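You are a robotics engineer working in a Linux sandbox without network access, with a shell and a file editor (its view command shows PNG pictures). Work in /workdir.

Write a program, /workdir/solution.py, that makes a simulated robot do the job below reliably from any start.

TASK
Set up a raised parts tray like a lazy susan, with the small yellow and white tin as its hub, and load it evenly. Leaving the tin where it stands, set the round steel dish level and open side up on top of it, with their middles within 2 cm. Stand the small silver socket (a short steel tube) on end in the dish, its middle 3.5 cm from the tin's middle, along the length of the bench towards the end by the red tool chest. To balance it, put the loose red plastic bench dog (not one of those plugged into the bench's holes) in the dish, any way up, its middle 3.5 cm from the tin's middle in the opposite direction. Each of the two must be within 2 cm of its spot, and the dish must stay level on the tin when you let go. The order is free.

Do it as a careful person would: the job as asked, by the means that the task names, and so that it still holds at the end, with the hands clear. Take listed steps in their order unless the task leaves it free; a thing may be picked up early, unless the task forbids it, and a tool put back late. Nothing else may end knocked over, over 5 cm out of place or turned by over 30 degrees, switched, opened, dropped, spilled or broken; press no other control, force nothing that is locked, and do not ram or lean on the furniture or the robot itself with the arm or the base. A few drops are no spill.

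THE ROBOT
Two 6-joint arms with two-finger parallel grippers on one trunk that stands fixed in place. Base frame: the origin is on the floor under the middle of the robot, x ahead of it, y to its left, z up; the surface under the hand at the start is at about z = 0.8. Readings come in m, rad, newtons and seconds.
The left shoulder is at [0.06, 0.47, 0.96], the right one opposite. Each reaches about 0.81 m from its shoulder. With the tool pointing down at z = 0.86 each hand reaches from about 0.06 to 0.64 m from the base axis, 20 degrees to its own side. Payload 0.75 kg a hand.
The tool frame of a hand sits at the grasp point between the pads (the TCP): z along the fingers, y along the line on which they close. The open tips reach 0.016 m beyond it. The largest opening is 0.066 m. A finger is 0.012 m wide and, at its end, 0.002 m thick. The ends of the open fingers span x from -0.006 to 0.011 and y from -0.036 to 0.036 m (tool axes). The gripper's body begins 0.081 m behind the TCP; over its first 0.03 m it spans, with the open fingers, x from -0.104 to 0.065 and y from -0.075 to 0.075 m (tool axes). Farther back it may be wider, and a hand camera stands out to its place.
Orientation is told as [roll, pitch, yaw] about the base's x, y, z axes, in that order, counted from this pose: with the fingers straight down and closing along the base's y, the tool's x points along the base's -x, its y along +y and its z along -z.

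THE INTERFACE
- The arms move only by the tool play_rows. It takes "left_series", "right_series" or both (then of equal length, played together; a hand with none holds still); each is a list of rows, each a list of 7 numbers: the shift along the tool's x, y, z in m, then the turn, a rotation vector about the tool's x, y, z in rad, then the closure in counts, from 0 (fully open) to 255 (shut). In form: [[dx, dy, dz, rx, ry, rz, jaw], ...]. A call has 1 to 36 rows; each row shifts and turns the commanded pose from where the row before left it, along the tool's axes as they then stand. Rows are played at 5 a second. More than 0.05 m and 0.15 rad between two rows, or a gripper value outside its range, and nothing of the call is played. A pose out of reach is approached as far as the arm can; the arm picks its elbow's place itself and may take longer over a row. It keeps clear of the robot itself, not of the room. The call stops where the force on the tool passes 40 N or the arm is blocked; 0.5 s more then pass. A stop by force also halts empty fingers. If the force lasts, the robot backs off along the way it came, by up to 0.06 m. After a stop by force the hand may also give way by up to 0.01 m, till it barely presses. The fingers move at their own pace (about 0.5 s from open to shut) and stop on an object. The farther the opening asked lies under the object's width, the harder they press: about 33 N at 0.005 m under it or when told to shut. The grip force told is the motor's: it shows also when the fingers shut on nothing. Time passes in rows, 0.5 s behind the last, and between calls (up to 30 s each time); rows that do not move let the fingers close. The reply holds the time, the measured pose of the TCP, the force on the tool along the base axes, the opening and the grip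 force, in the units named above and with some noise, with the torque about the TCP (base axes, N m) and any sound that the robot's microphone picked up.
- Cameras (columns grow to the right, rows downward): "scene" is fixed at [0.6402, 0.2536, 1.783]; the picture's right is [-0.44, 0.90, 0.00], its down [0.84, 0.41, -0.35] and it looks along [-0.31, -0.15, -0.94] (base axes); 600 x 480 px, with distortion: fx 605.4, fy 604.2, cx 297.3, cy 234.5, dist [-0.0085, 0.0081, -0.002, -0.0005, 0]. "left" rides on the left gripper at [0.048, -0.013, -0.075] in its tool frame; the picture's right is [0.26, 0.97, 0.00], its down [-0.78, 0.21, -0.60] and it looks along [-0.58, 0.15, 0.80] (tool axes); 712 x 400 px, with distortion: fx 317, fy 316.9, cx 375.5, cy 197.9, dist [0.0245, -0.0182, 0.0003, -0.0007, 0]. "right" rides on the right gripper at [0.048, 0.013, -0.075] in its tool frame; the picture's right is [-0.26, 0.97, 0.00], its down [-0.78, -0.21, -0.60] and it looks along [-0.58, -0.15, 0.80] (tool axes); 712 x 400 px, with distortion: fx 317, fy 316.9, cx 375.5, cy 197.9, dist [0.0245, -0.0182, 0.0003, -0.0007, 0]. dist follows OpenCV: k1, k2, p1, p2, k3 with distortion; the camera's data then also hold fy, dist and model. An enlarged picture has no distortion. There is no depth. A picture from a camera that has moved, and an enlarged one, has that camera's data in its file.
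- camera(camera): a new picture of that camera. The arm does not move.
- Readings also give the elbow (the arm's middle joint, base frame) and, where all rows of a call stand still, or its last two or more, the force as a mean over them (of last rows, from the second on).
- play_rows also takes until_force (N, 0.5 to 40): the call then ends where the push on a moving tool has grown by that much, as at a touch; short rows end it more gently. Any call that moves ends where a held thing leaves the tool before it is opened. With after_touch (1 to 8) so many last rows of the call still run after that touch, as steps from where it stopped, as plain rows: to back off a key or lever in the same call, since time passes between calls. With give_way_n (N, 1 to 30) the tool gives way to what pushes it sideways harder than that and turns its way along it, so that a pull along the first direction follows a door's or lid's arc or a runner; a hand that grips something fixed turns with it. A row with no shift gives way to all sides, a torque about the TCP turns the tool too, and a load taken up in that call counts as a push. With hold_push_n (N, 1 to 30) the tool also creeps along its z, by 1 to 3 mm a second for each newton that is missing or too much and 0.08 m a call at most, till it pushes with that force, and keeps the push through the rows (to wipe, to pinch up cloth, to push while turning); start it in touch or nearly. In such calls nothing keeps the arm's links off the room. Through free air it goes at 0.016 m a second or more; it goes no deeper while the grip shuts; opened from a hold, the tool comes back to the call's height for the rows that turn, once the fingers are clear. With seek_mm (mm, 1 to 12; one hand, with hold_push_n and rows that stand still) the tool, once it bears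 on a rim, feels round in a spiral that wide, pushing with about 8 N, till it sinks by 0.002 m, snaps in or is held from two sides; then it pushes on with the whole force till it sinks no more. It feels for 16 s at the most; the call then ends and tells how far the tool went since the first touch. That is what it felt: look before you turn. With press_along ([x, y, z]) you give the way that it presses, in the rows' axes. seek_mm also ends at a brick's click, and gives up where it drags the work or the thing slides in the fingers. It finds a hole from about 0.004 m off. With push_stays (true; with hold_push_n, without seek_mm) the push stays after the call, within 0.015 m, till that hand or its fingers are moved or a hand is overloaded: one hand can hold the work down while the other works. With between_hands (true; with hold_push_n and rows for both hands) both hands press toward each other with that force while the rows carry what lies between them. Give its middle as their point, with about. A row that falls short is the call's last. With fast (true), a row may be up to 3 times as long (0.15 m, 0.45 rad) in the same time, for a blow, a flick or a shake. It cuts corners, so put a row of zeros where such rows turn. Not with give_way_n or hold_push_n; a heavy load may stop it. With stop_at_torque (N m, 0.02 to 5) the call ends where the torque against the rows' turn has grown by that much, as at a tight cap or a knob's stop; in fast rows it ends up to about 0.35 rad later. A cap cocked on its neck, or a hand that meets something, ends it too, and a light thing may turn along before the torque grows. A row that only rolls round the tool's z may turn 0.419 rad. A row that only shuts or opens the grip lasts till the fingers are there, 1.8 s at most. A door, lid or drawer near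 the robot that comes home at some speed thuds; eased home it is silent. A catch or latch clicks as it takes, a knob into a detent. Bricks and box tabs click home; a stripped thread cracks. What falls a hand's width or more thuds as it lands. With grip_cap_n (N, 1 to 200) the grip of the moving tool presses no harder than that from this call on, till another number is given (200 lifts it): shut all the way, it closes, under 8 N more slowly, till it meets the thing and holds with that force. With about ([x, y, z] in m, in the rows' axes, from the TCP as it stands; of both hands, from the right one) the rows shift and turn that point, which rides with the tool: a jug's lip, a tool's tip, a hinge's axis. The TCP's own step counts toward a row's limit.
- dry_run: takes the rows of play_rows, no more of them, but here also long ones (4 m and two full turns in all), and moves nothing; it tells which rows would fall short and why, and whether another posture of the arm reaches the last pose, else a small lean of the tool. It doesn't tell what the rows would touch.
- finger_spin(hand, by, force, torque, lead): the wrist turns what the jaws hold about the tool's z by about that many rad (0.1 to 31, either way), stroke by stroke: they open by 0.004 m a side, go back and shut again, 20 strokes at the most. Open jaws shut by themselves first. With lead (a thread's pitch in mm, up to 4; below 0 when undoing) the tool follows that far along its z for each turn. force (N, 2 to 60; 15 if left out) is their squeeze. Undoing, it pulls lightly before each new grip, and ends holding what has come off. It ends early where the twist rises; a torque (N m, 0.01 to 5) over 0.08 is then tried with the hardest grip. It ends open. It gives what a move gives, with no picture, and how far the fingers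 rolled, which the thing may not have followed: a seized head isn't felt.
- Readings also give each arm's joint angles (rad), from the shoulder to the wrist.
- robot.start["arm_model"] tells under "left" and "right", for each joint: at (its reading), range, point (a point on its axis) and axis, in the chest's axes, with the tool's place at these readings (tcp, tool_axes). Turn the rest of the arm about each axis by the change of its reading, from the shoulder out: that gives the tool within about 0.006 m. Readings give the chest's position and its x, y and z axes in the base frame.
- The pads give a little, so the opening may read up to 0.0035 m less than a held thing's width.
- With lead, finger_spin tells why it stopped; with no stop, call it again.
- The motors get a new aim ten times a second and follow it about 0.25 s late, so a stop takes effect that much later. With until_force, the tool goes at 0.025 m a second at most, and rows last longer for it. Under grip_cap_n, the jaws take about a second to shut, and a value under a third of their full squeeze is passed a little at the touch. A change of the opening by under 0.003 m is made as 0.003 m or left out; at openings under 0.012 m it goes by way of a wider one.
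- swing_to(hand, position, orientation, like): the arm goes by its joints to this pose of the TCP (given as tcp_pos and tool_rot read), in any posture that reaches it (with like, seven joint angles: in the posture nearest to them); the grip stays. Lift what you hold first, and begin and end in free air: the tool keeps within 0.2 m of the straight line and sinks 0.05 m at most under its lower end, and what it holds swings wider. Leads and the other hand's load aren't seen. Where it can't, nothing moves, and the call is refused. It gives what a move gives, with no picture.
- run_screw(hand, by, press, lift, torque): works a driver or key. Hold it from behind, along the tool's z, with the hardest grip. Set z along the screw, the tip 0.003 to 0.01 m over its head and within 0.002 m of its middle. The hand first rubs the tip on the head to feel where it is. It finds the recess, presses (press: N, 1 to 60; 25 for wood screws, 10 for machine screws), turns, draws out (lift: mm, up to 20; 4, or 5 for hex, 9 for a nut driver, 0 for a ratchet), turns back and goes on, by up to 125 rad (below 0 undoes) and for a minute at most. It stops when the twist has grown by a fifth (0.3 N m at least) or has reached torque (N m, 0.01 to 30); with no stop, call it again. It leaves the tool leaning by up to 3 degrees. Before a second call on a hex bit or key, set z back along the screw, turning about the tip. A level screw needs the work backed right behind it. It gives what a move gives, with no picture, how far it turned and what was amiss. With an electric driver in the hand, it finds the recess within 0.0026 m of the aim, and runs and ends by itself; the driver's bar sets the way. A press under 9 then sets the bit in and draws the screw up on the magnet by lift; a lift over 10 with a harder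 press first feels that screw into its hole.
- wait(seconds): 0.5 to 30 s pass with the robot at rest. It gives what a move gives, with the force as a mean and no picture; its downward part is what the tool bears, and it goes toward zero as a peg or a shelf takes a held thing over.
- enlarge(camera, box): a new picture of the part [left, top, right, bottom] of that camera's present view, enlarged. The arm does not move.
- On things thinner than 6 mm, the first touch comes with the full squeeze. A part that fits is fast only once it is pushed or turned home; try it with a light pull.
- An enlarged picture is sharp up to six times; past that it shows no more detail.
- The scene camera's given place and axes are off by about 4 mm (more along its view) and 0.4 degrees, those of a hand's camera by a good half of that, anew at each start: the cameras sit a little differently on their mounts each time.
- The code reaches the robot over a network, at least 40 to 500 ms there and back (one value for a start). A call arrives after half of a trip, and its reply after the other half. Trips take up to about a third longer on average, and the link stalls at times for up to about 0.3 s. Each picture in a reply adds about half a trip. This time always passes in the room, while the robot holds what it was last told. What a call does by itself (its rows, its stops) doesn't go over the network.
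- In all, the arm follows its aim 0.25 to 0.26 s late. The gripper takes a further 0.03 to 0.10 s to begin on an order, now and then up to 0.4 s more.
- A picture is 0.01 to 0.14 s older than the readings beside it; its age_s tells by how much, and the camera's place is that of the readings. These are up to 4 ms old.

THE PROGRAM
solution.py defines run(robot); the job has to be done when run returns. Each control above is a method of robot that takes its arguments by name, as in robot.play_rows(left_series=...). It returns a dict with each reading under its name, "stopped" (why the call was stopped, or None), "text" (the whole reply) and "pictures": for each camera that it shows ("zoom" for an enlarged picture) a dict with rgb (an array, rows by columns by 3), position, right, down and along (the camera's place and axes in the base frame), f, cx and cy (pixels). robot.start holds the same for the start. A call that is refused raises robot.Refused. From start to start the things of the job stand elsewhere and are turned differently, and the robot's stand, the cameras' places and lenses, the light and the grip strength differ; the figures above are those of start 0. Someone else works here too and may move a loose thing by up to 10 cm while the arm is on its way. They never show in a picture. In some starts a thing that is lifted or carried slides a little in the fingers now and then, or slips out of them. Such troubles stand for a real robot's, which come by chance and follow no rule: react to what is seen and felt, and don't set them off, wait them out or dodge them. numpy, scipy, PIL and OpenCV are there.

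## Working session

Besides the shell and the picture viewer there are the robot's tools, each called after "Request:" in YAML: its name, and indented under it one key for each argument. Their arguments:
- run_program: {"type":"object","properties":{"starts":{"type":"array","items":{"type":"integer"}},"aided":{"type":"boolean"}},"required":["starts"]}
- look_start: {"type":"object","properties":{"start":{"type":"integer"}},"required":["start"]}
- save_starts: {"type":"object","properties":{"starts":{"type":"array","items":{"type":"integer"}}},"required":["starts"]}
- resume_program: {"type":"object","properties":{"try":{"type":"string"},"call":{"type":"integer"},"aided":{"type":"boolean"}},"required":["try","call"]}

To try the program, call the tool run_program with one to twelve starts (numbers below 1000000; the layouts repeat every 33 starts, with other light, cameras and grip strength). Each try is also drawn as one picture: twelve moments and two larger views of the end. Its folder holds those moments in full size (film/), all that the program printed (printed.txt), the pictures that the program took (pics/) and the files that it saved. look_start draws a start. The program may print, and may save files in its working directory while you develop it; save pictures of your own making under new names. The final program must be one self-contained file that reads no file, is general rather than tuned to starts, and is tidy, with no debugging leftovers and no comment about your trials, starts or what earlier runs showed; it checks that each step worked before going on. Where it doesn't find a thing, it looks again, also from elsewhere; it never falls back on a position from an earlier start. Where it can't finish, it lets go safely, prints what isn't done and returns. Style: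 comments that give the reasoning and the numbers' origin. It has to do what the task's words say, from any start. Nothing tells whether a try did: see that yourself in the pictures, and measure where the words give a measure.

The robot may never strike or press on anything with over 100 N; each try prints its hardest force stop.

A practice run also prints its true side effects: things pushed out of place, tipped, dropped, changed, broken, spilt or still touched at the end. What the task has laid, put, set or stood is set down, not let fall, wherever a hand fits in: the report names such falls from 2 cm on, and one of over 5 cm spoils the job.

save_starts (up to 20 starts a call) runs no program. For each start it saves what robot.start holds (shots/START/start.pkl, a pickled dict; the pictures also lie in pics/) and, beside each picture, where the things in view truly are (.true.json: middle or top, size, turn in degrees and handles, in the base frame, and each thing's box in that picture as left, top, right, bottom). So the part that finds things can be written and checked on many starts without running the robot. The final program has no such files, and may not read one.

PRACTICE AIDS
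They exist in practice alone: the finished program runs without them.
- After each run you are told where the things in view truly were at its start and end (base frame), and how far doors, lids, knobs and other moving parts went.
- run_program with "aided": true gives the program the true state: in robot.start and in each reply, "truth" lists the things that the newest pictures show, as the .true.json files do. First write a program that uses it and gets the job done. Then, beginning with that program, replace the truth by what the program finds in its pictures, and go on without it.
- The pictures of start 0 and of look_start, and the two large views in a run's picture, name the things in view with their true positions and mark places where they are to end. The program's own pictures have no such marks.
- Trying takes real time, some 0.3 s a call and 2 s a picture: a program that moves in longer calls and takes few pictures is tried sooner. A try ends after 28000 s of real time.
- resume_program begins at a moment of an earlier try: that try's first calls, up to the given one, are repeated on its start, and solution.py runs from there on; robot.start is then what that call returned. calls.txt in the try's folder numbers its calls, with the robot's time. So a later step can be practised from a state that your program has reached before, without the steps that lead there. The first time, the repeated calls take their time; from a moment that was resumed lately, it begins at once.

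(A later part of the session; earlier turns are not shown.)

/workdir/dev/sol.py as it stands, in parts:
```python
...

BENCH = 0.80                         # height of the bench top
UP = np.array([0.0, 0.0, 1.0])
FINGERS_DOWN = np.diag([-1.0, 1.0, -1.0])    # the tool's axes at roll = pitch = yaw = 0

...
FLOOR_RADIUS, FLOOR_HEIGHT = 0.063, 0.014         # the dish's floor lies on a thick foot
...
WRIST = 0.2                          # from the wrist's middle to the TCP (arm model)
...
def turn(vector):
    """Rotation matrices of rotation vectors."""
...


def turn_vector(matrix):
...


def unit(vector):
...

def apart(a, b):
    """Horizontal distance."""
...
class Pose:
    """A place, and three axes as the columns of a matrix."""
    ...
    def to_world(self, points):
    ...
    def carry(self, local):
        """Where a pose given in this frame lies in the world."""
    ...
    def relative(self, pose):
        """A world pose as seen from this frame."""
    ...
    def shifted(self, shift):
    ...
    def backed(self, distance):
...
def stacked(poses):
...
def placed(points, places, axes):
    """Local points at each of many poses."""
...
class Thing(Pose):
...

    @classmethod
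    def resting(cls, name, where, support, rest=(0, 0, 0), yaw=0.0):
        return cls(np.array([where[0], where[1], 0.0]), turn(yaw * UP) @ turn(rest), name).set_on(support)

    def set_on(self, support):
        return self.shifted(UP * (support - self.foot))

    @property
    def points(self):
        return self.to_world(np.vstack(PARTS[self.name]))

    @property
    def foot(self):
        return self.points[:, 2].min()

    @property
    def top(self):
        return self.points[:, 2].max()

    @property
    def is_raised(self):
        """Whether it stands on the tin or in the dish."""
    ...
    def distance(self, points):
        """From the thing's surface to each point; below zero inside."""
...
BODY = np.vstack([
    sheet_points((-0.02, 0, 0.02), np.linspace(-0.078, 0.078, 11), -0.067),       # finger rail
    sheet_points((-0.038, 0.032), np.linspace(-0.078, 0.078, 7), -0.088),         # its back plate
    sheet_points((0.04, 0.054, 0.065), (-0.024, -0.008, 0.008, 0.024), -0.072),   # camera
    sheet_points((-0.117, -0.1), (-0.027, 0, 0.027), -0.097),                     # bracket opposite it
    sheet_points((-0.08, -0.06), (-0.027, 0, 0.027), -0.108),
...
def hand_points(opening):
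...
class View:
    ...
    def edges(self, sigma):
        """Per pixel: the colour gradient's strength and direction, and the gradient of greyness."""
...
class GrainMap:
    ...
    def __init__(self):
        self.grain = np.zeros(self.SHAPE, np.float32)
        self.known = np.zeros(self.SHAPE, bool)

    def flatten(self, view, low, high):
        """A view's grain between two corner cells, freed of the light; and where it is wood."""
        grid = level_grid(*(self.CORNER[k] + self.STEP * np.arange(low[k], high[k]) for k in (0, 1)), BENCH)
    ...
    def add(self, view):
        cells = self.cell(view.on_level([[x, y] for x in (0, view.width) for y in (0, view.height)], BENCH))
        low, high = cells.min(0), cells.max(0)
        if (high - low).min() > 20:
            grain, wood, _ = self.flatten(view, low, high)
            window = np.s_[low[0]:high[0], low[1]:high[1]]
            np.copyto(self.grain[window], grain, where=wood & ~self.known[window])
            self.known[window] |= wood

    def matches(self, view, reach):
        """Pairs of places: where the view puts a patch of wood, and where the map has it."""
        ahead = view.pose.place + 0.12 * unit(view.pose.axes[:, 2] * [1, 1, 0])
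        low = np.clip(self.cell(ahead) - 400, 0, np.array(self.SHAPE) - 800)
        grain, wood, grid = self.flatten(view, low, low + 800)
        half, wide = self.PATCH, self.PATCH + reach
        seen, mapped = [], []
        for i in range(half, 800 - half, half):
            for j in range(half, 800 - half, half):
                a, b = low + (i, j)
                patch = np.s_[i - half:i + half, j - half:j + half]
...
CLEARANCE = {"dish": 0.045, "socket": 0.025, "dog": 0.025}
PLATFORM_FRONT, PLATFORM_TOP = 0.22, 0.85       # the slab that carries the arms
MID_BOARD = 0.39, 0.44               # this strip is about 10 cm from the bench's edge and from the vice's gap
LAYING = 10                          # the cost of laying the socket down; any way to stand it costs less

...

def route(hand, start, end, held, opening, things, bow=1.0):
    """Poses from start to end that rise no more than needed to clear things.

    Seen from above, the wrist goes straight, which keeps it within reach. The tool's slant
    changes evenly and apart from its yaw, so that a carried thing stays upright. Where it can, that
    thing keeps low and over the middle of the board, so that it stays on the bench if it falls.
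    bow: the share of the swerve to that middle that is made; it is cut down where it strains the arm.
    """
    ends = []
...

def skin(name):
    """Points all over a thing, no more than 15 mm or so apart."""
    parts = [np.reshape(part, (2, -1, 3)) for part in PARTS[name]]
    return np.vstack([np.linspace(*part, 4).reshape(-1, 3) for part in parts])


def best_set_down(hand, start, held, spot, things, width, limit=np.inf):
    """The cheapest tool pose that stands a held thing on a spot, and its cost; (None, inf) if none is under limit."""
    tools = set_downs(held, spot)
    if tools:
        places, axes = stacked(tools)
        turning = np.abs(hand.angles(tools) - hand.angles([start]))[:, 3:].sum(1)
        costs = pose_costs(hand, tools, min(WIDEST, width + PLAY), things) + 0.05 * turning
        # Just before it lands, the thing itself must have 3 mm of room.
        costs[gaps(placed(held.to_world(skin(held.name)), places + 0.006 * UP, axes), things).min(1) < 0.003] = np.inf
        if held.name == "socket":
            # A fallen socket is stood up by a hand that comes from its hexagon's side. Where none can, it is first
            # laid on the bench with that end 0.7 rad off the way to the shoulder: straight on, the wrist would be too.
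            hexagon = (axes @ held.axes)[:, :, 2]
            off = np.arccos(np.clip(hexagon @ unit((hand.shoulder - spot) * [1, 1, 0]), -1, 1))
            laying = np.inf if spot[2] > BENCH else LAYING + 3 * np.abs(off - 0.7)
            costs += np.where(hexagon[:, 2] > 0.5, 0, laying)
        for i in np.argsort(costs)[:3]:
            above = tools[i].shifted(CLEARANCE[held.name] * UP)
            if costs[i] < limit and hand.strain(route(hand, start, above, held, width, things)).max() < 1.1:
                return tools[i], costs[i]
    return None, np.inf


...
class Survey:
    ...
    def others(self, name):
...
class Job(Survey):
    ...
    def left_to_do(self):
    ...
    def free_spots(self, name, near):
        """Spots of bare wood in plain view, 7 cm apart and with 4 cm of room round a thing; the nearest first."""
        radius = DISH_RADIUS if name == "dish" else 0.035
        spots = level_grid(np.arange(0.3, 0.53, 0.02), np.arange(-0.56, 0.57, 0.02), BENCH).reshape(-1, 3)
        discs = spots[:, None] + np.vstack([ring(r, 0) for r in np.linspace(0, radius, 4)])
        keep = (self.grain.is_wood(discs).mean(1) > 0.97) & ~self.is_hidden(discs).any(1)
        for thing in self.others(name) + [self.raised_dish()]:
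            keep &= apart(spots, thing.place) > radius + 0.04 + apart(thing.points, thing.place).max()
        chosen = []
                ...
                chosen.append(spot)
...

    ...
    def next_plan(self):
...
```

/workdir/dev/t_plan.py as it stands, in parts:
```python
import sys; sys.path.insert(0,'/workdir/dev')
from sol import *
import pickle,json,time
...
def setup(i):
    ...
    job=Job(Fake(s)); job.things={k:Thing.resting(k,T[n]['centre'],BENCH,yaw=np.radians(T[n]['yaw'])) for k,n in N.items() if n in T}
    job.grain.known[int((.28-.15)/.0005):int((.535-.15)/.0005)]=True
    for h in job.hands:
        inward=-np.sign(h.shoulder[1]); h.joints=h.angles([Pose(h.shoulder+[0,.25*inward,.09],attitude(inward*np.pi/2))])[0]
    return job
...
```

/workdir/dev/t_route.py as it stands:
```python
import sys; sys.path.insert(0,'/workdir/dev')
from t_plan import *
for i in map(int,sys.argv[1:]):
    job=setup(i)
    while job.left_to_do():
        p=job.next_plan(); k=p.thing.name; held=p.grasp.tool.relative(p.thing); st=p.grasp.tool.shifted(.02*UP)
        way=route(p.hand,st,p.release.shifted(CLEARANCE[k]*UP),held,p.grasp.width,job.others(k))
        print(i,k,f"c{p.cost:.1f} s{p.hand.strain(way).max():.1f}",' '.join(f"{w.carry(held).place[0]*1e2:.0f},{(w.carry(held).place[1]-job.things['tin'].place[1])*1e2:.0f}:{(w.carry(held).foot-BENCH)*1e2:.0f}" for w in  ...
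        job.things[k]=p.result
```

View /tmp/maps.png

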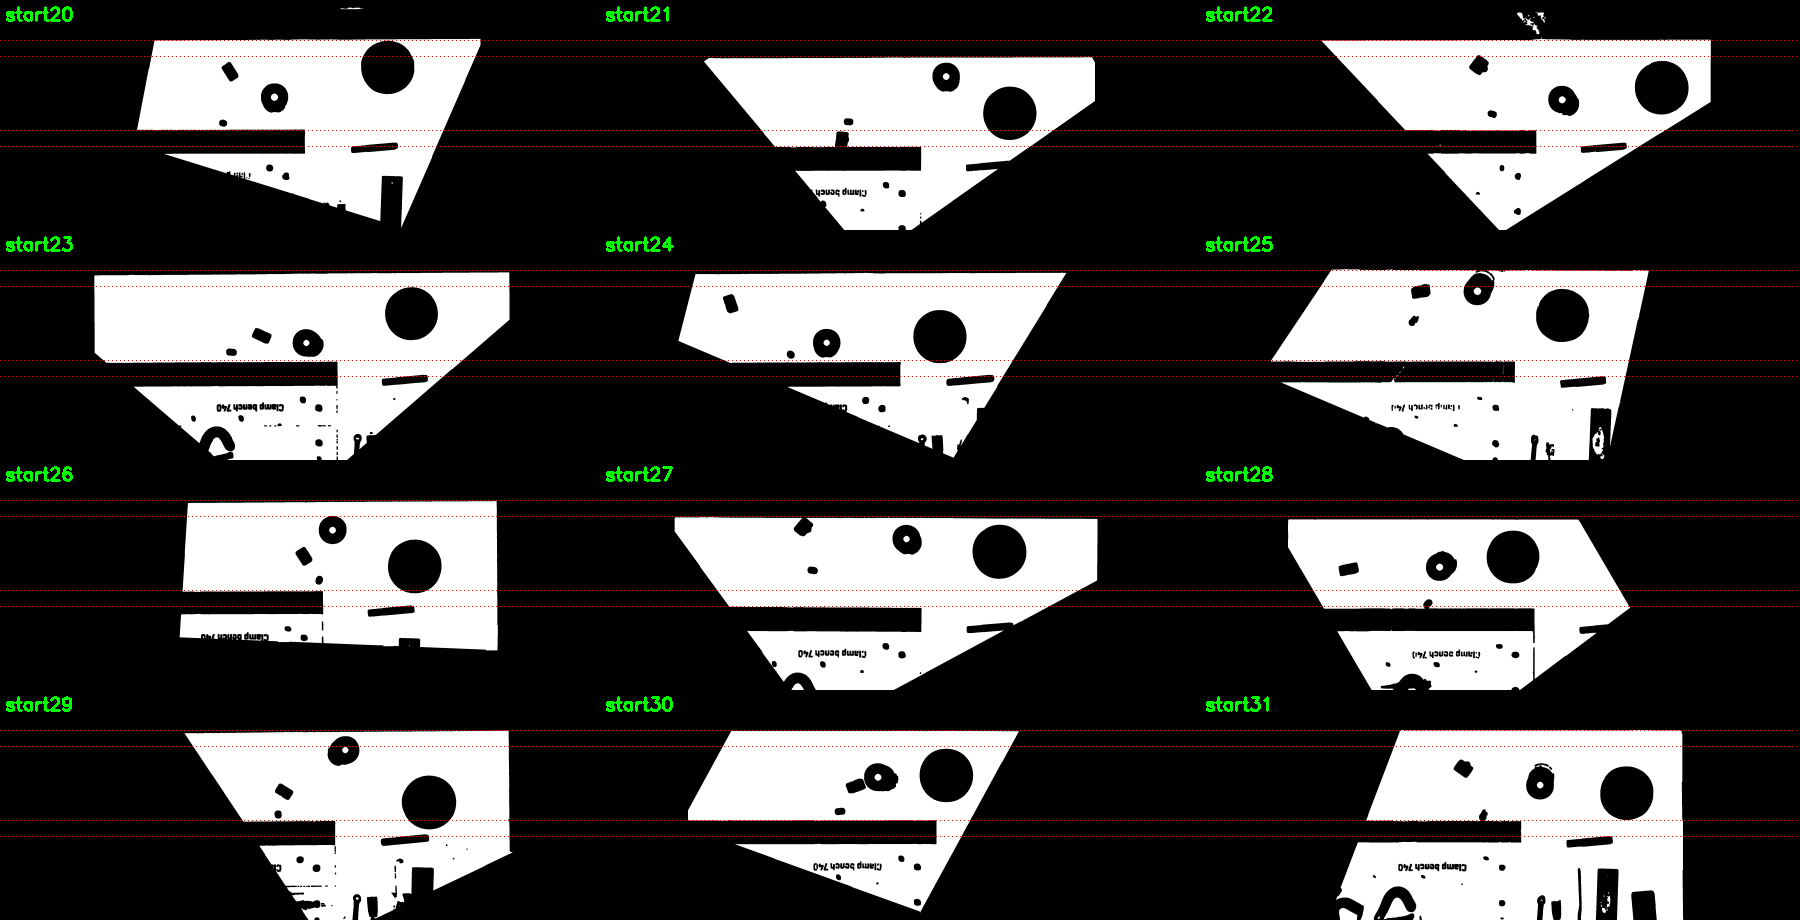

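```bash
cd /workdir && cp -r src src_v2 && cp dev/sol.py dev/sol_v2.py && python - <<'E'
import re
def sub(path,old,new,count=1):
    s=open(path).read(); assert s.count(old)>=1,(path,old); assert count!=1 or s.count(old)==1,(path,old,s.count(old)); open(path,'w').write(s.replace(old,new))

# geometry
sub('src/1_geometry.py','''BENCH = 0.80                         # height of the bench top
''','''BENCH = 0.80                         # height of the bench top
BOARD = 0.27                         # width of its front board, from the edge to the vice's gap
''')
sub('src/1_geometry.py','''    @property
    def is_raised(self):''','''    @property
    def radius(self):
        """As seen from above."""
        return apart(self.points, self.place).max()

    @property
    def is_raised(self):''')

# grain map
sub('src/2_vision.py','''        self.known = np.zeros(self.SHAPE, bool)

''','''        self.known = np.zeros(self.SHAPE, bool)
        self.front = None                # the x of the bench's edge

''')
sub('src/2_vision.py','''            self.known[window] |= wood
''','''            self.known[window] |= wood
            length = self.known.sum(1)
            self.front = self.CORNER[0] + self.STEP * np.argmax(length > 0.4 * length.max())

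    def fall_risk(self, places, heights):
        """Roughly the chance that a thing which drops from these heights leaves the bench.

        It is taken to bounce and roll by 0.6 of the height on average, towards the edge or the vice's gap.
        """
        inside = np.clip(places[..., 0] - self.front, 0, BOARD)
        return (np.exp(-inside / (0.6 * heights)) + np.exp((inside - BOARD) / (0.6 * heights))) / 2
''')

s=open('src/4_plan.py').read()
a=s.index('def route('); b=s.index('def skin(')
new='''def straight_way(hand, start, end):
    """Poses from start to end, some 2 cm apart.

    The wrist goes straight, which keeps it within reach. The tool's slant changes
    evenly and apart from its yaw, so that a carried thing stays upright.
    """
    ends = []
    for pose, angles in zip((start, end), hand.angles([start, end])):
        _, _, z, w = Rotation.from_matrix(pose.axes @ FINGERS_DOWN).as_quat()
        yaw, near = 2 * np.arctan2(z, w), angles[0] - angles[5]
        yaw = near + (yaw - near + np.pi) % (2 * np.pi) - np.pi          # the way round that the spin allows
        ends.append(np.r_[pose.backed(WRIST).place, yaw, turn_vector(turn(-yaw * UP) @ pose.axes @ FINGERS_DOWN)])
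    change = np.abs(ends[1] - ends[0])
    count = int(max(np.linalg.norm(change[:3]) / 0.02, change[3:].sum() / 0.12)) + 2
    return [Pose(x[:3], turn(x[3] * UP) @ turn(x[4:]) @ FINGERS_DOWN).backed(-WRIST) for x in np.linspace(*ends, count)]


def lifts_over(cloud, margins, things, first):
    """How far each set of points must rise to keep its margins over the bench, the platform and these things.

    A point that begins (first) within its margin of a thing's side may stay low, as long as it draws away.
    """
    tops = np.where(cloud[..., 0] < PLATFORM_FRONT + margins, PLATFORM_TOP, BENCH)
    for thing in things:
        beside = np.minimum(margins, np.abs(apart(first, thing.place) - thing.radius) + 0.25 * apart(cloud, first) - 0.001)
        tops = np.maximum(tops, thing.top * (apart(cloud, thing.place) < thing.radius + beside))
    return np.maximum(tops + margins - cloud[..., 2], 0).max(-1)


def cheapest_lanes(places, tolls):
    """The lane at each step of the cheapest way through places (steps x lanes), with tolls per metre.

    It begins and ends in the middle lane, and shifts by two lanes a step at most (dynamic programming).
    """
    lanes = np.arange(places.shape[1])
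    totals, trails = np.where(lanes == lanes.mean(), 0, np.inf), lanes[:, None]
    for step in range(1, len(places)):
        lengths = np.linalg.norm(places[step][:, None] - places[step - 1], axis=-1)
        options = totals + lengths * (tolls[step][:, None] + tolls[step - 1]) / 2
        options[np.abs(lanes[:, None] - lanes) > 2] = np.inf
        totals, trails = options.min(1), np.column_stack([trails[options.argmin(1)], lanes])
    return trails[len(lanes) // 2]


def route(hand, start, end, held, opening, things, lanes=8):
    """Poses from start to end that rise no more than needed to clear things.

    A carried thing may slip out anywhere, so it keeps low, goes round things rather than over them and
    stays off the edges. lanes: how many swerves of 15 mm to either side of the straight way are tried for that.
    """
    way = straight_way(hand, start, end)
    # The hand keeps 3 cm from everything, as it cuts corners at speed. Fingers that hold a thing stay lower.
    points = hand_points(opening)
    margins = np.r_[np.full(len(points) - len(BODY), 0.015 if held else 0.03), np.full(len(BODY), 0.025 if held else 0.03)]
    if held:
        points = np.vstack([points, held.to_world(skin(held.name))])
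        margins = np.r_[margins, np.full(len(skin(held.name)), CLEARANCE[held.name])]
        carried = [pose.carry(held) for pose in way]
        places, feet = stacked(carried)[0], np.array([thing.foot for thing in carried])
        low = feet[[0, -1]].min()
        swerves = np.outer(0.015 * np.arange(-lanes, lanes + 1), unit(np.cross(UP, places[-1] - places[0])))
        shifts = swerves + (low - feet)[:, None, None] * UP
        cloud = placed(points, *stacked(way))[:, None] + shifts[:, :, None]
        need = lifts_over(cloud, margins, things, start.to_world(points))
        need[[0, -1]] = np.maximum(need[[0, -1]], feet[[0, -1], None] - low)

        places = places[:, None] + shifts + need[..., None] * UP
        tolls = hand.grain.fall_risk(places, np.maximum(low + need - BENCH, 0.01))
        for thing in things:
            if thing.name == "dish":
                tolls[apart(places, thing.place) < FLOOR_RADIUS] *= 0.2          # it would mostly catch the thing
        strain = hand.strain([pose.shifted(shift) for pose, row in zip(way, shifts + need[..., None] * UP) for shift in row])
        # A small toll everywhere keeps the way short; an awkward posture outweighs any fall.
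        chosen = np.arange(len(way)), cheapest_lanes(places, 0.03 + tolls + 10 * np.maximum(strain.reshape(need.shape) - 0.6, 0) ** 2)
        way, need = [pose.shifted(shift) for pose, shift in zip(way, shifts[chosen])], need[chosen]
    else:
        need = lifts_over(placed(points, *stacked(way)), margins, things, start.to_world(points))
    # Rise a step early and sink a step late, and by no more than 3 cm a step.
    steps = np.abs(np.arange(len(way)) - np.arange(len(way))[:, None])
    need = np.max(need - 0.03 * np.maximum(steps - 1, 0), 1)
    return [pose.shifted(lift * UP) for pose, lift in zip(way, need)] + [end]


'''
open('src/4_plan.py','w').write(s[:a]+new+s[b:])
sub('src/4_plan.py','''MID_BOARD = 0.39, 0.44               # this strip is about 10 cm from the bench's edge and from the vice's gap
''','')
sub('src/4_plan.py','route(hand, start, above, held, width, things))','route(hand, start, above, held, width, things, lanes=0))')
sub('src/5_job.py','radius + 0.04 + apart(thing.points, thing.place).max()','radius + 0.04 + thing.radius')
E
python dev/build.py && python - <<'E'
import re
s=open('/workdir/dev/t_plan.py').read()
s=s.replace("from sol import *","import os,importlib; globals().update(vars(importlib.import_module(os.environ.get('SOL','sol'))) | {'__name__':__name__})")
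s=s.replace("    job.grain.known[int((.28-.15)/.0005):int((.535-.15)/.0005)]=True\n","    front=job.grain.front=T['left vice crank']['centre'][0]-.083\n    job.grain.known[int((front-.15)/.0005):int((front+.27-.15)/.0005)]=True\n")
open('/workdir/dev/t_plan.py','w').write(s)
open('/workdir/dev/t_route.py','w').write('''import sys; sys.path.insert(0,'/workdir/dev')
from t_plan import *
def exposure(job,k,things):
    P=np.array([t.place for t in things]); F=np.array([t.foot for t in things])-BENCH; e=0
    for a,b,f,g in zip(P,P[1:],F,F[1:]):
        for u in (.17,.5,.83):
            p=a+u*(b-a); h=max(f+u*(g-f),.01); d=np.clip(p[0]-job.grain.front,0,.27)
            r=(np.exp(-d/.6/h)+np.exp((d-.27)/.6/h))/2
            if k!='dish' and apart(p,job.things['dish'].place)<.063: r*=.2
            e+=r*np.linalg.norm(b-a)/3
    return e*100
tot={'dish':0,'dog':0,'socket':0}; t0=time.time()
for i in map(int,sys.argv[1:]):
    job=setup(i)
    while job.left_to_do():
        p=job.next_plan(); k=p.thing.name; held=p.grasp.tool.relative(p.thing); st=p.grasp.tool.shifted(.02*UP)
        way=route(p.hand,st,p.release.shifted(CLEARANCE[k]*UP),held,p.grasp.width,job.others(k))
        e=exposure(job,k,[w.carry(held) for w in [st]+way]); tot[k]+=e
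        pts=np.vstack([hand_points(p.grasp.width),held.to_world(skin(k))]); full=[st]+way
        gap=min(min(t.distance((1-u)*a.to_world(pts)+u*b.to_world(pts)).min() for t in job.others(k)) for a,b in zip(full,full[1:]) for u in (0,.33,.66))
        print(i,k,f"c{p.cost:.1f} s{p.hand.strain(way).max():.1f} e{e:.1f} g{gap*1e3:.0f} |",' '.join(f"{(w.carry(held).place[0]-job.grain.front)*1e2:.0f},{(w.carry(held).place[1]-job.things['tin'].place[1])*1e2:.0f}:{(w.carry(held).foot-BENCH)*1e2:.0f}" for w in way))
        job.things[k]=p.result
print('TOTAL',tot,round(time.time()-t0))
''')
E
(SOL=sol_v2 python dev/t_route.py $(seq 0 32) > /tmp/r_old.txt 2>&1 & python dev/t_route.py $(seq 0 32) > /tmp/r_new.txt 2>&1; wait); tail -1 /tmp/r_old.txt; cut -c1-220 /tmp/r_new.txt
```

```text
TOTAL {'dish': np.float64(115.2178231533857), 'dog': np.float64(90.89297628920137), 'socket': np.float64(144.15125307634963)} 152
0 dish c0.9 s0.0 e3.1 g45 | 20,32:5 18,30:5 16,28:5 16,26:5 15,24:5 15,22:5 14,21:5 14,19:6 14,17:9 15,15:12 16,13:12 15,11:12 15,9:12 14,8:12 14,6:12 14,4:12 13,3:12 13,1:12 13,0:12 13,-0:12
0 dog c1.5 s0.7 e2.7 g24 | 23,-26:3 21,-25:3 20,-23:3 19,-21:3 18,-19:3 17,-17:5 16,-15:8 17,-13:11 16,-11:14 15,-9:14 14,-7:14 13,-5:14 13,-4:14 13,-4:11
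0 socket c3.0 s1.1 e12.3 g17 | 25,-18:3 23,-19:3 21,-21:3 21,-22:3 20,-23:3 20,-24:3 19,-24:3 18,-25:3 17,-26:3 16,-26:3 14,-26:3 13,-26:3 12,-26:3 10,-26:6 9,-26:9 10,-24:11 10,-23:11 9,-22:11 8,-21:11 7,-20:11 6,-19:11
1 dog c0.8 s0.0 e0.0 g38 | 9,-11:3 10,-12:3 11,-14:3 12,-15:3 13,-17:3 13,-17:3
1 dish c0.9 s0.0 e3.2 g44 | 11,31:5 12,29:5 14,27:5 13,25:5 13,23:5 13,21:5 13,19:5 13,17:6 14,15:9 15,12:12 13,11:12 13,8:12 13,6:12 11,4:12 9,2:12 7,-0:12 7,0:12
1 dog c1.3 s0.5 e2.4 g24 | 13,-17:3 12,-15:5 12,-13:8 11,-12:11 12,-10:14 11,-9:14 11,-7:14 10,-6:14 9,-5:14 7,-4:14 7,-4:14 7,-4:11
1 socket c1.3 s0.6 e5.7 g24 | 25,-4:7 24,-6:7 23,-6:7 23,-5:7 22,-5:7 22,-4:7 21,-4:8 20,-5:9 19,-4:11 18,-3:14 17,-3:14 15,-2:14 14,-2:14 13,-2:14 12,0:14 11,2:14 9,2:14 8,3:14 7,4:14 7,4:11
2 dish c0.9 s0.0 e3.4 g45 | 16,28:5 16,26:5 15,24:5 15,22:5 14,20:5 13,18:6 13,16:9 12,15:12 13,12:12 12,11:12 11,9:12 11,7:12 10,6:12 10,4:12 9,2:12 8,1:12 6,0:12 7,0:12
2 dog c1.0 s0.5 e2.4 g24 | 18,-17:3 18,-16:3 17,-15:3 17,-14:4 16,-14:4 16,-13:4 15,-12:6 14,-11:8 14,-10:11 14,-8:14 13,-7:14 12,-6:14 11,-6:14 11,-5:14 8,-5:14 8,-4:14 7,-4:14 7,-4:11
2 socket c1.3 s0.8 e3.1 g25 | 22,-25:3 21,-23:3 20,-21:3 19,-19:3 18,-17:3 17,-15:5 16,-13:7 15,-11:8 15,-9:11 16,-6:14 13,-5:15 11,-4:15 10,-2:15 9,-0:15 8,2:15 7,4:15 7,4:11
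3 dog c0.7 s0.0 e0.0 g17 | 7,-8:3 8,-9:3 9,-10:3 10,-12:3 12,-13:3 13,-14:3 13,-14:3
3 dish c0.9 s0.0 e3.4 g44 | 10,27:5 11,25:5 13,23:5 13,21:5 14,19:5 14,17:6 15,14:9 16,12:12 13,10:12 13,8:12 12,6:12 11,4:12 9,2:12 7,-0:12 7,0:12
3 dog c1.2 s0.5 e2.4 g24 | 13,-14:5 12,-13:8 12,-12:11 12,-10:14 12,-9:14 11,-7:14 10,-6:14 9,-5:14 9,-4:14 7,-3:14 7,-3:11
3 socket c2.1 s1.0 e3.5 g25 | 25,-16:3 23,-16:3 20,-15:3 19,-14:5 17,-12:8 16,-11:11 15,-9:14 14,-6:14 13,-5:15 11,-3:15 10,-2:15 9,-0:15 7,1:15 7,3:15 7,4:11
4 dish c0.9 s0.0 e3.5 g45 | 7,18:5 10,16:6 13,15:9 14,13:12 13,11:12 13,10:12 13,8:12 13,7:12 11,5:12 10,3:12 8,2:12 7,-0:12 7,-0:12
4 dog c1.1 s0.5 e2.5 g24 | 12,-30:3 13,-28:3 13,-27:3 14,-24:3 14,-23:3 13,-21:3 13,-19:3 13,-17:3 12,-15:5 12,-14:8 12,-12:11 11,-10:14 11,-8:14 10,-6:14 9,-5:14 7,-4:14 7,-4:11
4 socket c1.8 s0.3 e3.6 g16 | 22,-6:6 19,-7:8 18,-6:11 17,-6:14 16,-4:14 15,-3:14 13,-2:14 12,0:14 11,1:14 10,2:14 8,3:14 7,4:14 7,3:11
5 dish c0.9 s0.1 e3.1 g45 | 17,17:7 17,15:10 16,12:12 15,10:12 14,8:12 13,6:12 12,4:12 10,2:12 8,0:12 8,-0:12
5 dog c0.7 s0.0 e2.3 g24 | 7,-27:3 8,-25:3 10,-24:3 12,-22:3 12,-20:3 12,-18:3 12,-17:3 12,-15:5 12,-13:8 14,-11:11 14,-9:14 13,-7:14 11,-6:14 8,-4:14 8,-4:11
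5 socket c0.5 s0.0 e3.5 g24 | 25,-17:3 23,-16:3 22,-14:3 21,-13:5 19,-12:6 18,-11:8 18,-8:11 18,-6:14 16,-4:14 15,-3:14 14,-1:15 13,-0:15 12,1:15 11,3:14 8,4:14 8,4:11
6 dish c1.9 s0.9 e3.0 g45 | 18,33:5 16,31:5 15,29:5 15,28:5 14,26:5 13,24:5 12,22:5 12,19:6 12,17:9 12,15:12 13,12:12 13,10:12 14,8:12 15,6:12 15,4:12 15,2:12 15,0:12 15,0:12
6 dog c0.8 s0.0 e2.4 g24 | 23,-25:3 21,-24:3 19,-23:3 17,-21:3 15,-20:3 15,-18:3 14,-17:5 14,-15:8 14,-13:11 14,-11:14 14,-9:14 14,-8:14 14,-6:14 15,-4:14 15,-4:11
6 socket c0.9 s0.6 e3.0 g25 | 21,-19:3 18,-18:3 14,-16:3 12,-15:5 10,-14:8 10,-12:11 9,-10:14 10,-8:15 13,-5:15 14,-3:15 13,-1:15 14,1:15 15,3:15 15,4:11
7 dog c0.9 s0.2 e0.0 g39 | 13,-10:3 14,-11:3 14,-12:3 15,-14:3 16,-15:3 16,-15:3
7 dish c0.9 s0.0 e3.0 g45 | 19,25:5 17,23:5 16,21:5 16,20:5 15,18:6 15,16:9 14,14:12 15,12:12 14,10:12 13,9:12 13,7:12 12,5:12 11,3:12 11,2:12 10,0:12 10,-0:12
7 dog c1.3 s0.4 e2.4 g24 | 16,-15:5 15,-14:8 15,-12:11 14,-11:14 13,-10:14 13,-9:14 12,-7:14 11,-6:14 11,-5:14 10,-4:14 10,-4:11
7 socket c2.2 s0.9 e3.4 g25 | 24,-26:3 21,-25:3 21,-23:3 20,-21:3 19,-20:3 18,-18:3 17,-16:3 17,-14:5 16,-13:8 16,-10:11 18,-7:14 16,-6:15 16,-5:15 15,-3:15 13,-2:15 12,0:15 11,2:15 10,3:15 10,4:11
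8 dish c0.9 s0.0 e3.3 g43 | 19,14:12 17,13:12 16,12:12 16,11:12 15,9:12 15,8:12 14,6:12 14,5:12 13,3:12 14,1:12 14,0:12 14,0:12
8 dog c0.9 s0.0 e2.3 g24 | 9,-22:3 11,-21:3 11,-20:3 12,-18:3 14,-17:4 14,-15:5 14,-14:8 15,-12:11 15,-11:14 14,-9:14 14,-8:14 13,-6:14 13,-5:14 14,-4:14 14,-4:11
8 socket c0.9 s0.4 e3.3 g25 | 22,-18:3 20,-17:3 17,-16:3 15,-14:5 13,-13:8 11,-12:11 9,-11:14 10,-9:15 12,-6:15 13,-4:15 14,-2:15 13,-0:15 13,1:15 14,4:15 14,4:11
9 socket c0.6 s0.1 e0.0 g30 | 21,-21:3 19,-20:3 18,-20:3 16,-19:3 14,-18:3 12,-18:3 10,-17:3 9,-17:3 7,-16:3 5,-15:3 5,-15:3
9 dish c0.9 s0.0 e3.3 g45 | 8,21:5 9,19:5 11,18:5 12,16:8 12,15:10 13,13:12 13,11:12 13,10:12 13,8:12 13,7:12 13,6:12 11,4:12 10,3:12 8,1:12 7,0:12 7,0:12
9 dog c2.3 s0.7 e2.6 g24 | 16,-12:5 14,-12:8 12,-12:11 12,-10:14 11,-9:14 10,-8:14 9,-7:14 9,-6:14 9,-5:14 8,-4:14 7,-4:14 7,-4:11
9 socket c0.9 s0.8 e3.6 g18 | 5,-15:6 8,-14:6 10,-12:8 11,-11:11 13,-9:14 12,-7:15 9,-5:15 9,-4:15 9,-2:15 10,-0:15 8,2:15 7,4:15 7,4:11
10 dish c0.9 s0.0 e3.6 g45 | 8,25:5 9,23:5 11,21:5 12,19:5 13,17:5 13,15:6 14,13:9 16,11:12 12,10:12 12,9:12 12,7:12 12,5:12 10,4:12 8,3:12 7,1:12 5,-0:12 5,-0:12
10 dog c0.8 s0.0 e2.5 g24 | 13,-11:8 11,-11:11 10,-10:14 10,-8:14 9,-7:14 8,-6:14 7,-5:14 6,-4:14 5,-4:14 5,-4:11
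10 socket c1.1 s0.4 e3.1 g29 | 19,-24:3 18,-23:3 17,-21:3 16,-19:3 15,-17:3 15,-15:3 15,-13:5 16,-11:6 16,-8:8 17,-6:11 16,-4:14 12,-4:15 10,-3:15 9,-1:15 8,1:15 7,2:15 5,4:14 5,4:11
11 dish c0.9 s0.0 e3.4 g45 | 20,17:5 19,15:5 18,14:7 17,12:10 15,11:12 14,10:12 13,8:12 12,7:12 11,5:12 9,4:12 8,3:12 7,1:12 6,0:12 6,-0:12
11 dog c0.7 s0.0 e2.4 g24 | 14,-16:3 13,-15:5 13,-12:8 13,-11:11 12,-10:14 11,-8:14 10,-7:14 9,-5:14 8,-4:14 6,-4:14 6,-4:11
11 socket c0.9 s0.6 e3.4 g27 | 25,-19:3 23,-19:3 20,-18:3 18,-17:3 17,-16:5 15,-14:6 14,-13:8 14,-10:11 14,-8:14 14,-5:14 12,-4:15 11,-2:15 10,-1:15 9,1:15 7,2:15 6,4:15 6,4:11
12 dish c0.9 s0.1 e3.5 g44 | 13,36:5 14,34:5 14,32:5 13,30:5 13,28:5 13,26:5 14,24:5 14,22:5 13,20:5 13,18:5 14,16:6 15,14:9 16,12:12 13,11:12 13,9:12 12,7:12 12,5:12 10,3:12 8,2:12 6,0:12 6,0:12
12 dog c0.6 s0.0 e2.6 g24 | 5,-20:3 6,-18:3 8,-17:4 10,-15:4 11,-14:5 13,-12:8 13,-11:11 13,-9:14 12,-7:14 9,-5:14 6,-4:14 6,-4:11
12 socket c0.5 s0.0 e3.5 g18 | 22,-7:3 22,-3:5 21,-2:5 20,-0:5 20,2:5 19,4:8 18,5:11 16,6:14 13,5:14 11,4:14 9,4:14 6,4:14 6,4:11
13 socket c0.6 s0.0 e0.1 g77 | 23,-21:3 21,-20:3 19,-19:3 18,-18:3 16,-17:3 14,-16:3 12,-15:3 11,-14:3 9,-13:3 7,-12:3 6,-11:3 4,-10:3 4,-10:3
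13 dish c0.9 s0.1 e3.0 g45 | 12,23:5 12,21:5 12,19:6 13,18:9 13,16:12 14,14:12 14,12:12 14,10:12 15,9:12 15,7:12 16,5:12 16,3:12 16,2:12 17,-0:12 17,-0:12
13 dog c2.3 s0.6 e2.4 g24 | 16,-34:3 15,-32:3 15,-30:3 15,-28:3 15,-26:3 15,-24:3 15,-22:2 15,-20:3 15,-18:3 15,-16:5 15,-14:8 15,-12:11 14,-11:14 14,-9:14 14,-7:14 15,-5:14 17,-4:14 17,-4:11
13 socket c1.4 s0.8 e4.4 g22 | 4,-10:6 6,-10:8 7,-9:11 8,-8:14 8,-6:14 9,-5:14 10,-4:15 12,-4:15 13,-3:15 14,-2:15 15,-1:15 16,0:15 16,2:15 17,4:14 17,4:11
14 dish c0.9 s0.0 e3.1 g45 | 12,16:10 15,14:12 13,13:12 13,11:12 13,9:12 13,8:12 13,6:12 13,5:12 13,3:12 13,2:12 12,0:12 12,0:12
14 dog c1.4 s0.1 e2.4 g24 | 16,-12:8 14,-12:11 12,-11:14 13,-9:14 12,-8:14 13,-6:14 13,-5:14 12,-4:14 12,-4:11
14 socket c1.7 s1.0 e2.9 g25 | 19,-29:3 19,-27:3 18,-26:3 18,-24:3 17,-22:3 17,-20:3 17,-18:3 16,-17:5 16,-15:8 15,-13:11 15,-11:14 15,-9:15 14,-7:15 14,-6:15 13,-4:15 13,-2:15 13,-0:15 12,2:15 12,3:15 12,4:11
15 socket c0.5 s0.0 e0.6 g19 | 26,-10:3 24,-9:3 21,-9:3 18,-9:3 15,-9:3 13,-8:3 12,-7:3 10,-5:3 9,-4:3 8,-2:3 8,0:3 8,3:3 8,5:3 8,8:3 8,10:3 7,12:3 6,14:3 5,16:3 5,16:3
15 dish c0.9 s0.0 e3.3 g45 | 21,19:5 18,17:7 14,16:10 14,14:12 15,12:12 15,10:12 14,8:12 14,6:12 15,4:12 16,2:12 17,0:12 17,0:12
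15 dog c0.7 s0.0 e2.7 g24 | 2,-26:3 4,-25:3 6,-24:3 7,-23:3 8,-21:3 9,-20:3 10,-18:3 11,-17:3 12,-15:5 13,-14:8 15,-13:11 16,-11:14 15,-9:14 16,-7:14 17,-6:14 17,-4:14 17,-4:11
15 socket c0.6 s1.0 e2.6 g24 | 5,16:3 8,16:3 12,17:6 13,16:6 14,15:6 15,14:8 17,13:11 18,11:14 17,8:14 17,6:14 17,4:14 17,4:11
16 dish c0.9 s0.0 e2.7 g45 | 14,16:10 14,14:12 14,13:12 14,11:12 14,9:12 13,7:12 13,5:12 13,4:12 12,2:12 12,0:12 12,0:12
16 dog c1.1 s0.4 e2.4 g24 | 6,-31:3 8,-29:3 9,-27:3 11,-25:3 13,-23:3 13,-21:3 14,-19:3 14,-17:5 15,-15:8 16,-13:11 16,-11:14 14,-8:14 13,-6:14 12,-4:14 12,-4:11
16 socket c1.9 s0.5 e3.5 g25 | 18,-11:11 20,-8:14 16,-8:15 16,-6:15 15,-4:15 15,-3:15 14,-1:15 13,0:15 13,2:15 12,3:15 12,4:11
17 dog c0.7 s0.1 e0.1 g19 | 10,-11:3 13,-9:3 15,-6:3 18,-4:3 18,-2:3 19,0:3 19,2:3 18,4:3 17,6:3 15,8:3 15,10:3 14,12:3 14,13:3 12,15:3 10,17:3 9,19:3 7,20:3 5,22:3 5,22:3
17 dish c0.9 s0.2 e3.8 g45 | 18,31:5 17,29:5 18,27:5 19,24:5 20,22:5 20,20:5 19,18:6 19,16:9 17,15:12 15,13:12 14,11:12 14,9:12 13,7:12 13,5:12 12,3:12 12,2:12 10,-0:12 10,-0:12
17 dog c0.7 s0.3 e3.1 g24 | 5,22:3 7,20:3 9,19:3 10,17:3 12,16:5 14,14:8 14,12:11 16,11:14 14,8:14 11,6:14 11,4:14 12,2:14 12,1:14 11,-1:14 10,-4:14 10,-4:11
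17 socket c0.5 s0.0 e3.5 g25 | 23,-10:5 20,-11:6 18,-11:8 17,-10:11 16,-9:14 16,-7:14 15,-6:15 14,-5:15 13,-4:15 13,-2:15 12,-1:15 11,-0:15 10,1:15 11,3:15 10,4:14 10,4:11
18 dish c0.9 s0.2 e3.3 g45 | 11,19:5 12,17:6 13,15:9 14,12:12 14,11:12 13,9:12 13,7:12 12,6:12 12,4:12 10,3:12 8,1:12 6,0:12 6,0:12
18 dog c0.7 s0.0 e2.6 g24 | 6,-29:3 7,-27:3 9,-26:3 10,-24:3 12,-22:3 13,-20:3 13,-18:3 13,-16:3 13,-15:5 13,-13:8 13,-11:11 13,-9:14 12,-7:14 9,-5:14 6,-4:14 6,-4:11
18 socket c0.6 s0.2 e3.2 g26 | 24,-26:3 22,-25:3 21,-23:3 20,-22:3 19,-20:3 18,-18:3 17,-17:3 16,-15:5 15,-14:6 15,-11:8 14,-9:11 14,-7:14 13,-5:14 12,-4:15 11,-2:15 10,-1:15 9,1:15 8,3:15 6,4:14 6,4:11
19 socket c0.7 s0.2 e0.1 g26 | 23,-7:3 22,-8:3 20,-9:3 18,-9:3 16,-10:3 14,-10:3 12,-11:3 11,-12:3 9,-12:3 7,-13:3 5,-13:3 5,-13:3
19 dish c0.9 s0.0 e3.0 g44 | 18,31:5 17,30:5 16,28:5 16,27:5 16,25:5 16,23:5 16,22:5 15,20:5 15,18:7 15,16:10 15,14:12 15,13:12 14,11:12 14,9:12 14,7:12 13,4:12 13,2:12 14,0:12 14,0:12
19 dog c1.4 s0.4 e2.3 g24 | 11,-22:3 11,-21:3 11,-20:5 13,-18:5 13,-17:5 14,-15:6 14,-14:8 14,-13:11 14,-11:14 15,-10:14 15,-8:14 15,-7:14 15,-5:14 14,-4:14 14,-4:11
19 socket c0.5 s0.0 e3.5 g24 | 5,-13:5 7,-13:8 9,-12:11 10,-10:14 11,-9:15 12,-7:15 13,-6:15 13,-4:15 13,-2:15 14,-0:15 15,1:15 14,4:15 14,4:11
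20 dish c1.2 s0.5 e3.2 g45 | 10,32:5 11,30:5 11,29:5 12,27:5 12,25:5 13,23:5 13,21:5 14,19:5 14,18:7 15,16:10 14,14:12 14,12:12 15,10:12 15,8:12 16,6:12 16,5:12 17,3:12 17,1:12 19,0:12 19,0:12
20 dog c0.8 s0.0 e2.6 g24 | 11,-13:5 13,-13:8 15,-12:11 16,-11:14 16,-9:14 17,-8:14 17,-6:14 18,-5:14 19,-4:14 19,-4:11
20 socket c1.1 s0.2 e4.6 g26 | 26,-15:5 22,-14:5 19,-13:5 17,-12:8 15,-11:11 13,-9:14 13,-7:15 15,-4:15 16,-2:15 17,1:15 19,4:15 19,4:11
21 socket c0.6 s0.0 e0.1 g18 | 20,-29:3 18,-28:3 17,-27:3 16,-25:3 14,-24:3 13,-23:3 11,-22:3 10,-20:3 8,-19:3 7,-18:3 5,-17:3 4,-15:3 4,-15:3
21 dish c0.9 s0.0 e3.2 g45 | 18,18:5 17,17:6 16,15:9 15,14:12 14,12:12 13,11:12 12,9:12 12,8:12 11,6:12 10,4:12 9,3:12 8,1:12 7,0:12 7,0:12
21 dog c2.6 s0.5 e3.1 g24 | 25,-31:3 23,-29:3 20,-27:3 19,-24:3 18,-22:3 16,-19:5 15,-17:8 14,-13:11 13,-10:14 11,-8:14 9,-6:14 7,-4:14 7,-4:11
21 socket c1.1 s1.1 e4.6 g8 | 4,-15:7 7,-15:7 8,-13:9 10,-12:12 10,-11:15 9,-9:15 9,-7:15 8,-6:15 8,-4:15 8,-3:15 8,-2:15 9,-0:15 9,1:15 9,2:15 7,4:15 7,4:11
22 dish c0.9 s0.0 e3.2 g45 | 16,28:5 15,26:5 14,23:5 14,21:5 13,19:5 13,17:6 12,14:9 11,12:12 13,10:12 13,8:12 15,6:12 17,4:12 18,2:12 20,0:12 20,0:12
22 dog c1.2 s0.0 e2.6 g24 | 9,-25:3 10,-23:2 11,-22:3 12,-20:3 12,-19:3 13,-17:5 12,-15:5 13,-14:8 14,-12:11 13,-10:14 14,-8:14 15,-7:14 16,-5:14 17,-4:14 20,-3:14 20,-4:11
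22 socket c2.0 s0.4 e3.7 g25 | 23,-22:3 21,-21:5 18,-19:5 16,-18:5 15,-17:5 13,-15:5 14,-14:8 14,-12:11 15,-10:14 16,-8:15 19,-6:15 18,-4:15 17,-3:15 18,-1:15 19,1:15 19,2:15 20,4:15 20,4:11
23 socket c0.5 s0.0 e0.2 g28 | 24,-24:3 22,-24:3 20,-23:3 19,-22:3 17,-21:3 15,-20:3 14,-19:3 13,-16:3 11,-15:3 10,-14:3 8,-13:3 7,-12:3 5,-11:3 5,-11:3
23 dish c0.9 s0.0 e3.5 g45 | 14,30:5 14,28:5 13,26:5 14,24:5 14,23:5 13,20:5 14,19:5 14,17:6 13,15:9 14,13:12 14,11:12 15,9:12 15,8:12 16,6:12 16,4:12 18,3:12 20,1:12 22,-0:12 22,0:12
23 dog c1.9 s0.6 e3.1 g24 | 20,-14:3 17,-12:5 14,-10:8 12,-8:11 14,-7:14 17,-6:14 20,-6:14 20,-4:14 22,-4:14 22,-4:11
23 socket c1.3 s0.4 e3.3 g24 | 5,-11:3 5,-9:3 5,-5:3 4,-2:3 4,1:3 5,3:3 6,4:5 7,5:8 10,5:11 12,5:14 15,4:14 18,4:14 20,4:14 22,4:14 22,4:11
24 dish c1.4 s0.8 e3.8 g45 | 20,33:5 19,31:5 18,29:5 16,26:5 15,24:5 14,22:5 14,20:5 14,18:5 14,16:5 13,14:6 11,12:9 10,10:12 13,8:12 15,6:12 16,4:12 19,2:12 22,-0:12 22,0:12
24 dog c0.6 s0.0 e2.8 g24 | 11,-28:3 11,-26:3 12,-25:3 13,-23:3 14,-21:3 13,-19:3 14,-18:3 13,-15:3 13,-13:3 12,-11:5 12,-8:8 11,-6:11 12,-4:14 15,-4:14 19,-4:14 22,-4:14 22,-4:11
24 socket c1.1 s0.0 e7.5 g25 | 25,-11:14 22,-10:15 22,-8:15 23,-6:15 22,-5:15 22,-3:15 22,-1:15 22,0:15 21,2:15 22,4:15 22,4:11
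25 dish c0.9 s0.4 e3.6 g45 | 12,24:5 13,22:5 13,19:5 13,18:5 14,16:5 13,14:8 14,12:10 15,9:12 13,8:12 12,7:12 12,5:12 10,4:12 8,2:12 6,1:12 4,0:12 4,0:12
25 dog c0.7 s0.0 e2.7 g24 | 5,-17:3 8,-15:3 9,-14:3 11,-12:5 12,-10:8 13,-9:11 13,-7:14 10,-6:14 7,-5:14 4,-4:14 4,-4:11
25 socket c0.7 s0.0 e3.0 g24 | 15,-20:3 15,-17:3 16,-15:5 16,-12:6 17,-10:6 17,-8:7 16,-6:8 16,-4:11 15,-2:14 11,-2:14 9,-1:14 8,1:14 6,2:14 4,4:14 4,4:11
26 dog c1.1 s0.1 e0.0 g41 | 16,-8:3 17,-10:3 17,-12:3 18,-14:3 18,-16:3 19,-17:3 19,-19:3 19,-19:2
26 socket c1.1 s0.1 e0.2 g18 | 24,-4:3 22,-3:3 21,-2:3 20,-0:3 18,1:3 17,2:3 16,5:3 15,6:3 13,8:3 12,9:3 10,11:3 9,13:3 8,14:3 5,15:3 5,15:3
26 dish c0.9 s0.0 e3.3 g45 | 19,23:5 19,22:5 18,20:5 17,19:6 17,17:7 16,16:9 15,14:12 14,12:12 14,11:12 13,9:12 12,7:12 11,6:12 10,4:12 9,2:12 9,0:12 9,0:12
26 dog c1.3 s0.5 e2.4 g24 | 19,-19:3 18,-17:3 17,-16:5 16,-14:8 14,-12:11 13,-10:14 12,-9:14 11,-7:14 10,-5:14 9,-4:14 9,-4:11
26 socket c0.7 s0.0 e2.7 g13 | 5,15:5 8,14:5 10,13:5 12,12:8 12,11:11 14,10:14 12,8:14 11,6:14 9,4:14 9,4:11
27 dish c0.9 s0.0 e3.3 g45 | 11,26:5 13,24:5 13,22:5 13,20:5 14,17:6 16,15:9 17,12:12 14,10:12 13,8:12 13,5:12 10,2:12 8,0:12 8,0:12
27 dog c1.1 s0.4 e2.4 g24 | 4,-30:3 6,-28:3 7,-27:3 9,-25:3 11,-23:3 11,-21:3 11,-19:3 12,-17:3 12,-15:5 12,-13:8 13,-12:11 13,-10:14 12,-8:14 11,-6:14 8,-4:14 8,-4:11
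27 socket c1.7 s1.0 e3.2 g25 | 16,-28:3 16,-26:3 15,-24:3 15,-23:3 14,-21:3 14,-19:3 13,-17:3 13,-15:5 12,-13:8 13,-11:11 16,-8:14 15,-6:14 15,-5:15 13,-3:15 11,-2:15 9,-0:15 8,2:15 8,4:15 8,4:11
28 socket c0.6 s0.1 e0.4 g18 | 25,-5:3 24,-5:3 22,-6:3 20,-7:3 18,-7:3 17,-8:3 15,-8:3 13,-9:3 11,-9:3 9,-10:3 8,-11:3 6,-11:3 4,-12:3 4,-12:3
28 dish c0.9 s0.0 e2.9 g45 | 11,20:5 13,19:7 13,17:10 14,15:12 12,12:12 13,10:12 13,8:12 13,6:12 13,4:12 13,2:12 14,0:12 14,0:12
28 dog c0.7 s0.0 e2.3 g24 | 15,-27:3 15,-25:3 15,-24:3 15,-22:3 14,-20:3 14,-18:3 14,-16:5 14,-14:8 14,-13:11 13,-11:14 12,-9:14 12,-7:14 12,-5:14 14,-4:14 14,-4:11
28 socket c0.7 s0.0 e4.1 g25 | 4,-12:3 6,-11:6 8,-11:9 12,-11:12 15,-11:15 13,-8:15 13,-6:15 14,-4:15 14,-2:15 13,-0:15 14,1:15 14,4:15 14,4:11
29 socket c1.1 s0.2 e0.4 g20 | 25,-19:3 23,-21:3 21,-23:3 18,-24:3 16,-24:3 15,-22:3 13,-20:3 11,-18:3 9,-17:3 7,-16:3 5,-16:3 5,-16:3
29 dish c0.9 s0.0 e3.5 g44 | 22,24:5 20,24:5 19,23:5 18,22:5 17,21:5 17,19:5 16,18:5 15,17:6 14,16:9 15,13:12 14,12:12 13,11:12 12,9:12 11,8:12 11,6:12 10,5:12 9,3:12 8,2:12 7,0:12 7,0:12
29 dog c1.7 s0.4 e2.7 g24 | 18,-17:3 17,-15:3 16,-14:5 15,-12:8 15,-10:11 11,-10:14 11,-8:14 10,-6:14 8,-5:14 7,-4:14 7,-4:11
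29 socket c0.8 s0.3 e3.9 g16 | 5,-16:7 8,-15:7 10,-13:7 11,-12:8 12,-10:11 13,-9:14 12,-7:15 9,-5:15 9,-3:15 10,-2:15 10,-0:15 8,2:15 7,4:15 7,4:11
30 dog c0.6 s0.0 e0.0 g20 | 17,-8:3 16,-9:3 15,-11:3 14,-13:3 13,-14:3 12,-16:3 11,-17:3 11,-17:3
30 dish c0.9 s0.1 e2.8 g45 | 14,19:6 14,17:9 14,15:12 14,13:12 14,12:12 14,10:12 15,8:12 15,7:12 15,5:12 15,3:12 15,2:12 15,0:12 15,0:12
30 dog c0.8 s0.0 e2.3 g24 | 11,-17:3 11,-16:5 12,-14:8 12,-13:11 13,-11:14 13,-10:14 14,-8:14 14,-7:14 14,-5:14 15,-4:14 15,-4:11
30 socket c1.1 s0.2 e4.6 g24 | 25,-13:5 21,-13:8 19,-12:11 17,-11:14 16,-9:15 15,-8:15 14,-6:15 14,-4:15 14,-1:15 15,1:15 15,3:15 15,4:11
31 socket c1.0 s0.2 e0.2 g25 | 25,-17:3 23,-17:3 21,-16:3 19,-16:3 17,-16:3 15,-15:3 13,-15:3 11,-15:3 9,-14:3 7,-14:3 5,-14:3 5,-14:3
31 dish c0.9 s0.0 e3.0 g45 | 17,24:5 16,23:5 14,21:5 14,19:6 13,17:9 13,15:12 14,13:12 14,12:12 14,10:12 14,8:12 13,6:12 13,5:12 14,3:12 14,2:12 14,-0:12 14,-0:12
31 dog c2.4 s0.7 e2.3 g24 | 11,-22:3 11,-21:4 11,-20:5 12,-18:5 12,-17:7 12,-15:8 12,-14:8 13,-13:11 13,-11:14 13,-10:14 13,-8:14 14,-7:14 14,-5:14 14,-3:14 14,-4:11
31 socket c0.8 s0.3 e3.7 g17 | 5,-14:7 8,-14:8 9,-12:11 10,-10:14 11,-9:15 12,-7:15 13,-6:15 13,-4:15 14,-3:15 14,-0:15 14,1:15 14,4:15 14,4:11
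32 dog c0.8 s0.0 e0.3 g16 | 4,-2:3 4,-4:3 5,-6:3 6,-8:3 7,-9:3 10,-10:3 11,-12:3 12,-13:3 13,-15:3 13,-15:3
32 dish c0.9 s0.0 e3.0 g45 | 13,25:5 13,23:5 13,22:5 14,20:5 14,18:7 14,16:10 15,14:12 14,12:12 14,11:12 14,9:12 14,7:12 13,5:12 13,3:12 13,2:12 12,0:12 12,-0:12
32 dog c0.8 s0.1 e2.3 g24 | 13,-15:5 14,-13:8 16,-12:11 16,-10:14 14,-9:14 14,-8:14 14,-6:14 13,-5:14 12,-3:14 12,-4:11
32 socket c1.1 s0.4 e3.2 g25 | 20,-20:3 18,-19:3 18,-17:5 17,-15:8 16,-13:11 16,-11:14 15,-9:15 14,-8:15 14,-6:15 13,-4:15 12,-2:15 12,-1:15 11,1:15 12,4:15 12,4:11
TOTAL {'dish': np.float64(107.63002700137655), 'dog': np.float64(83.70001507140985), 'socket': np.float64(132.8333263122181)} 136
```

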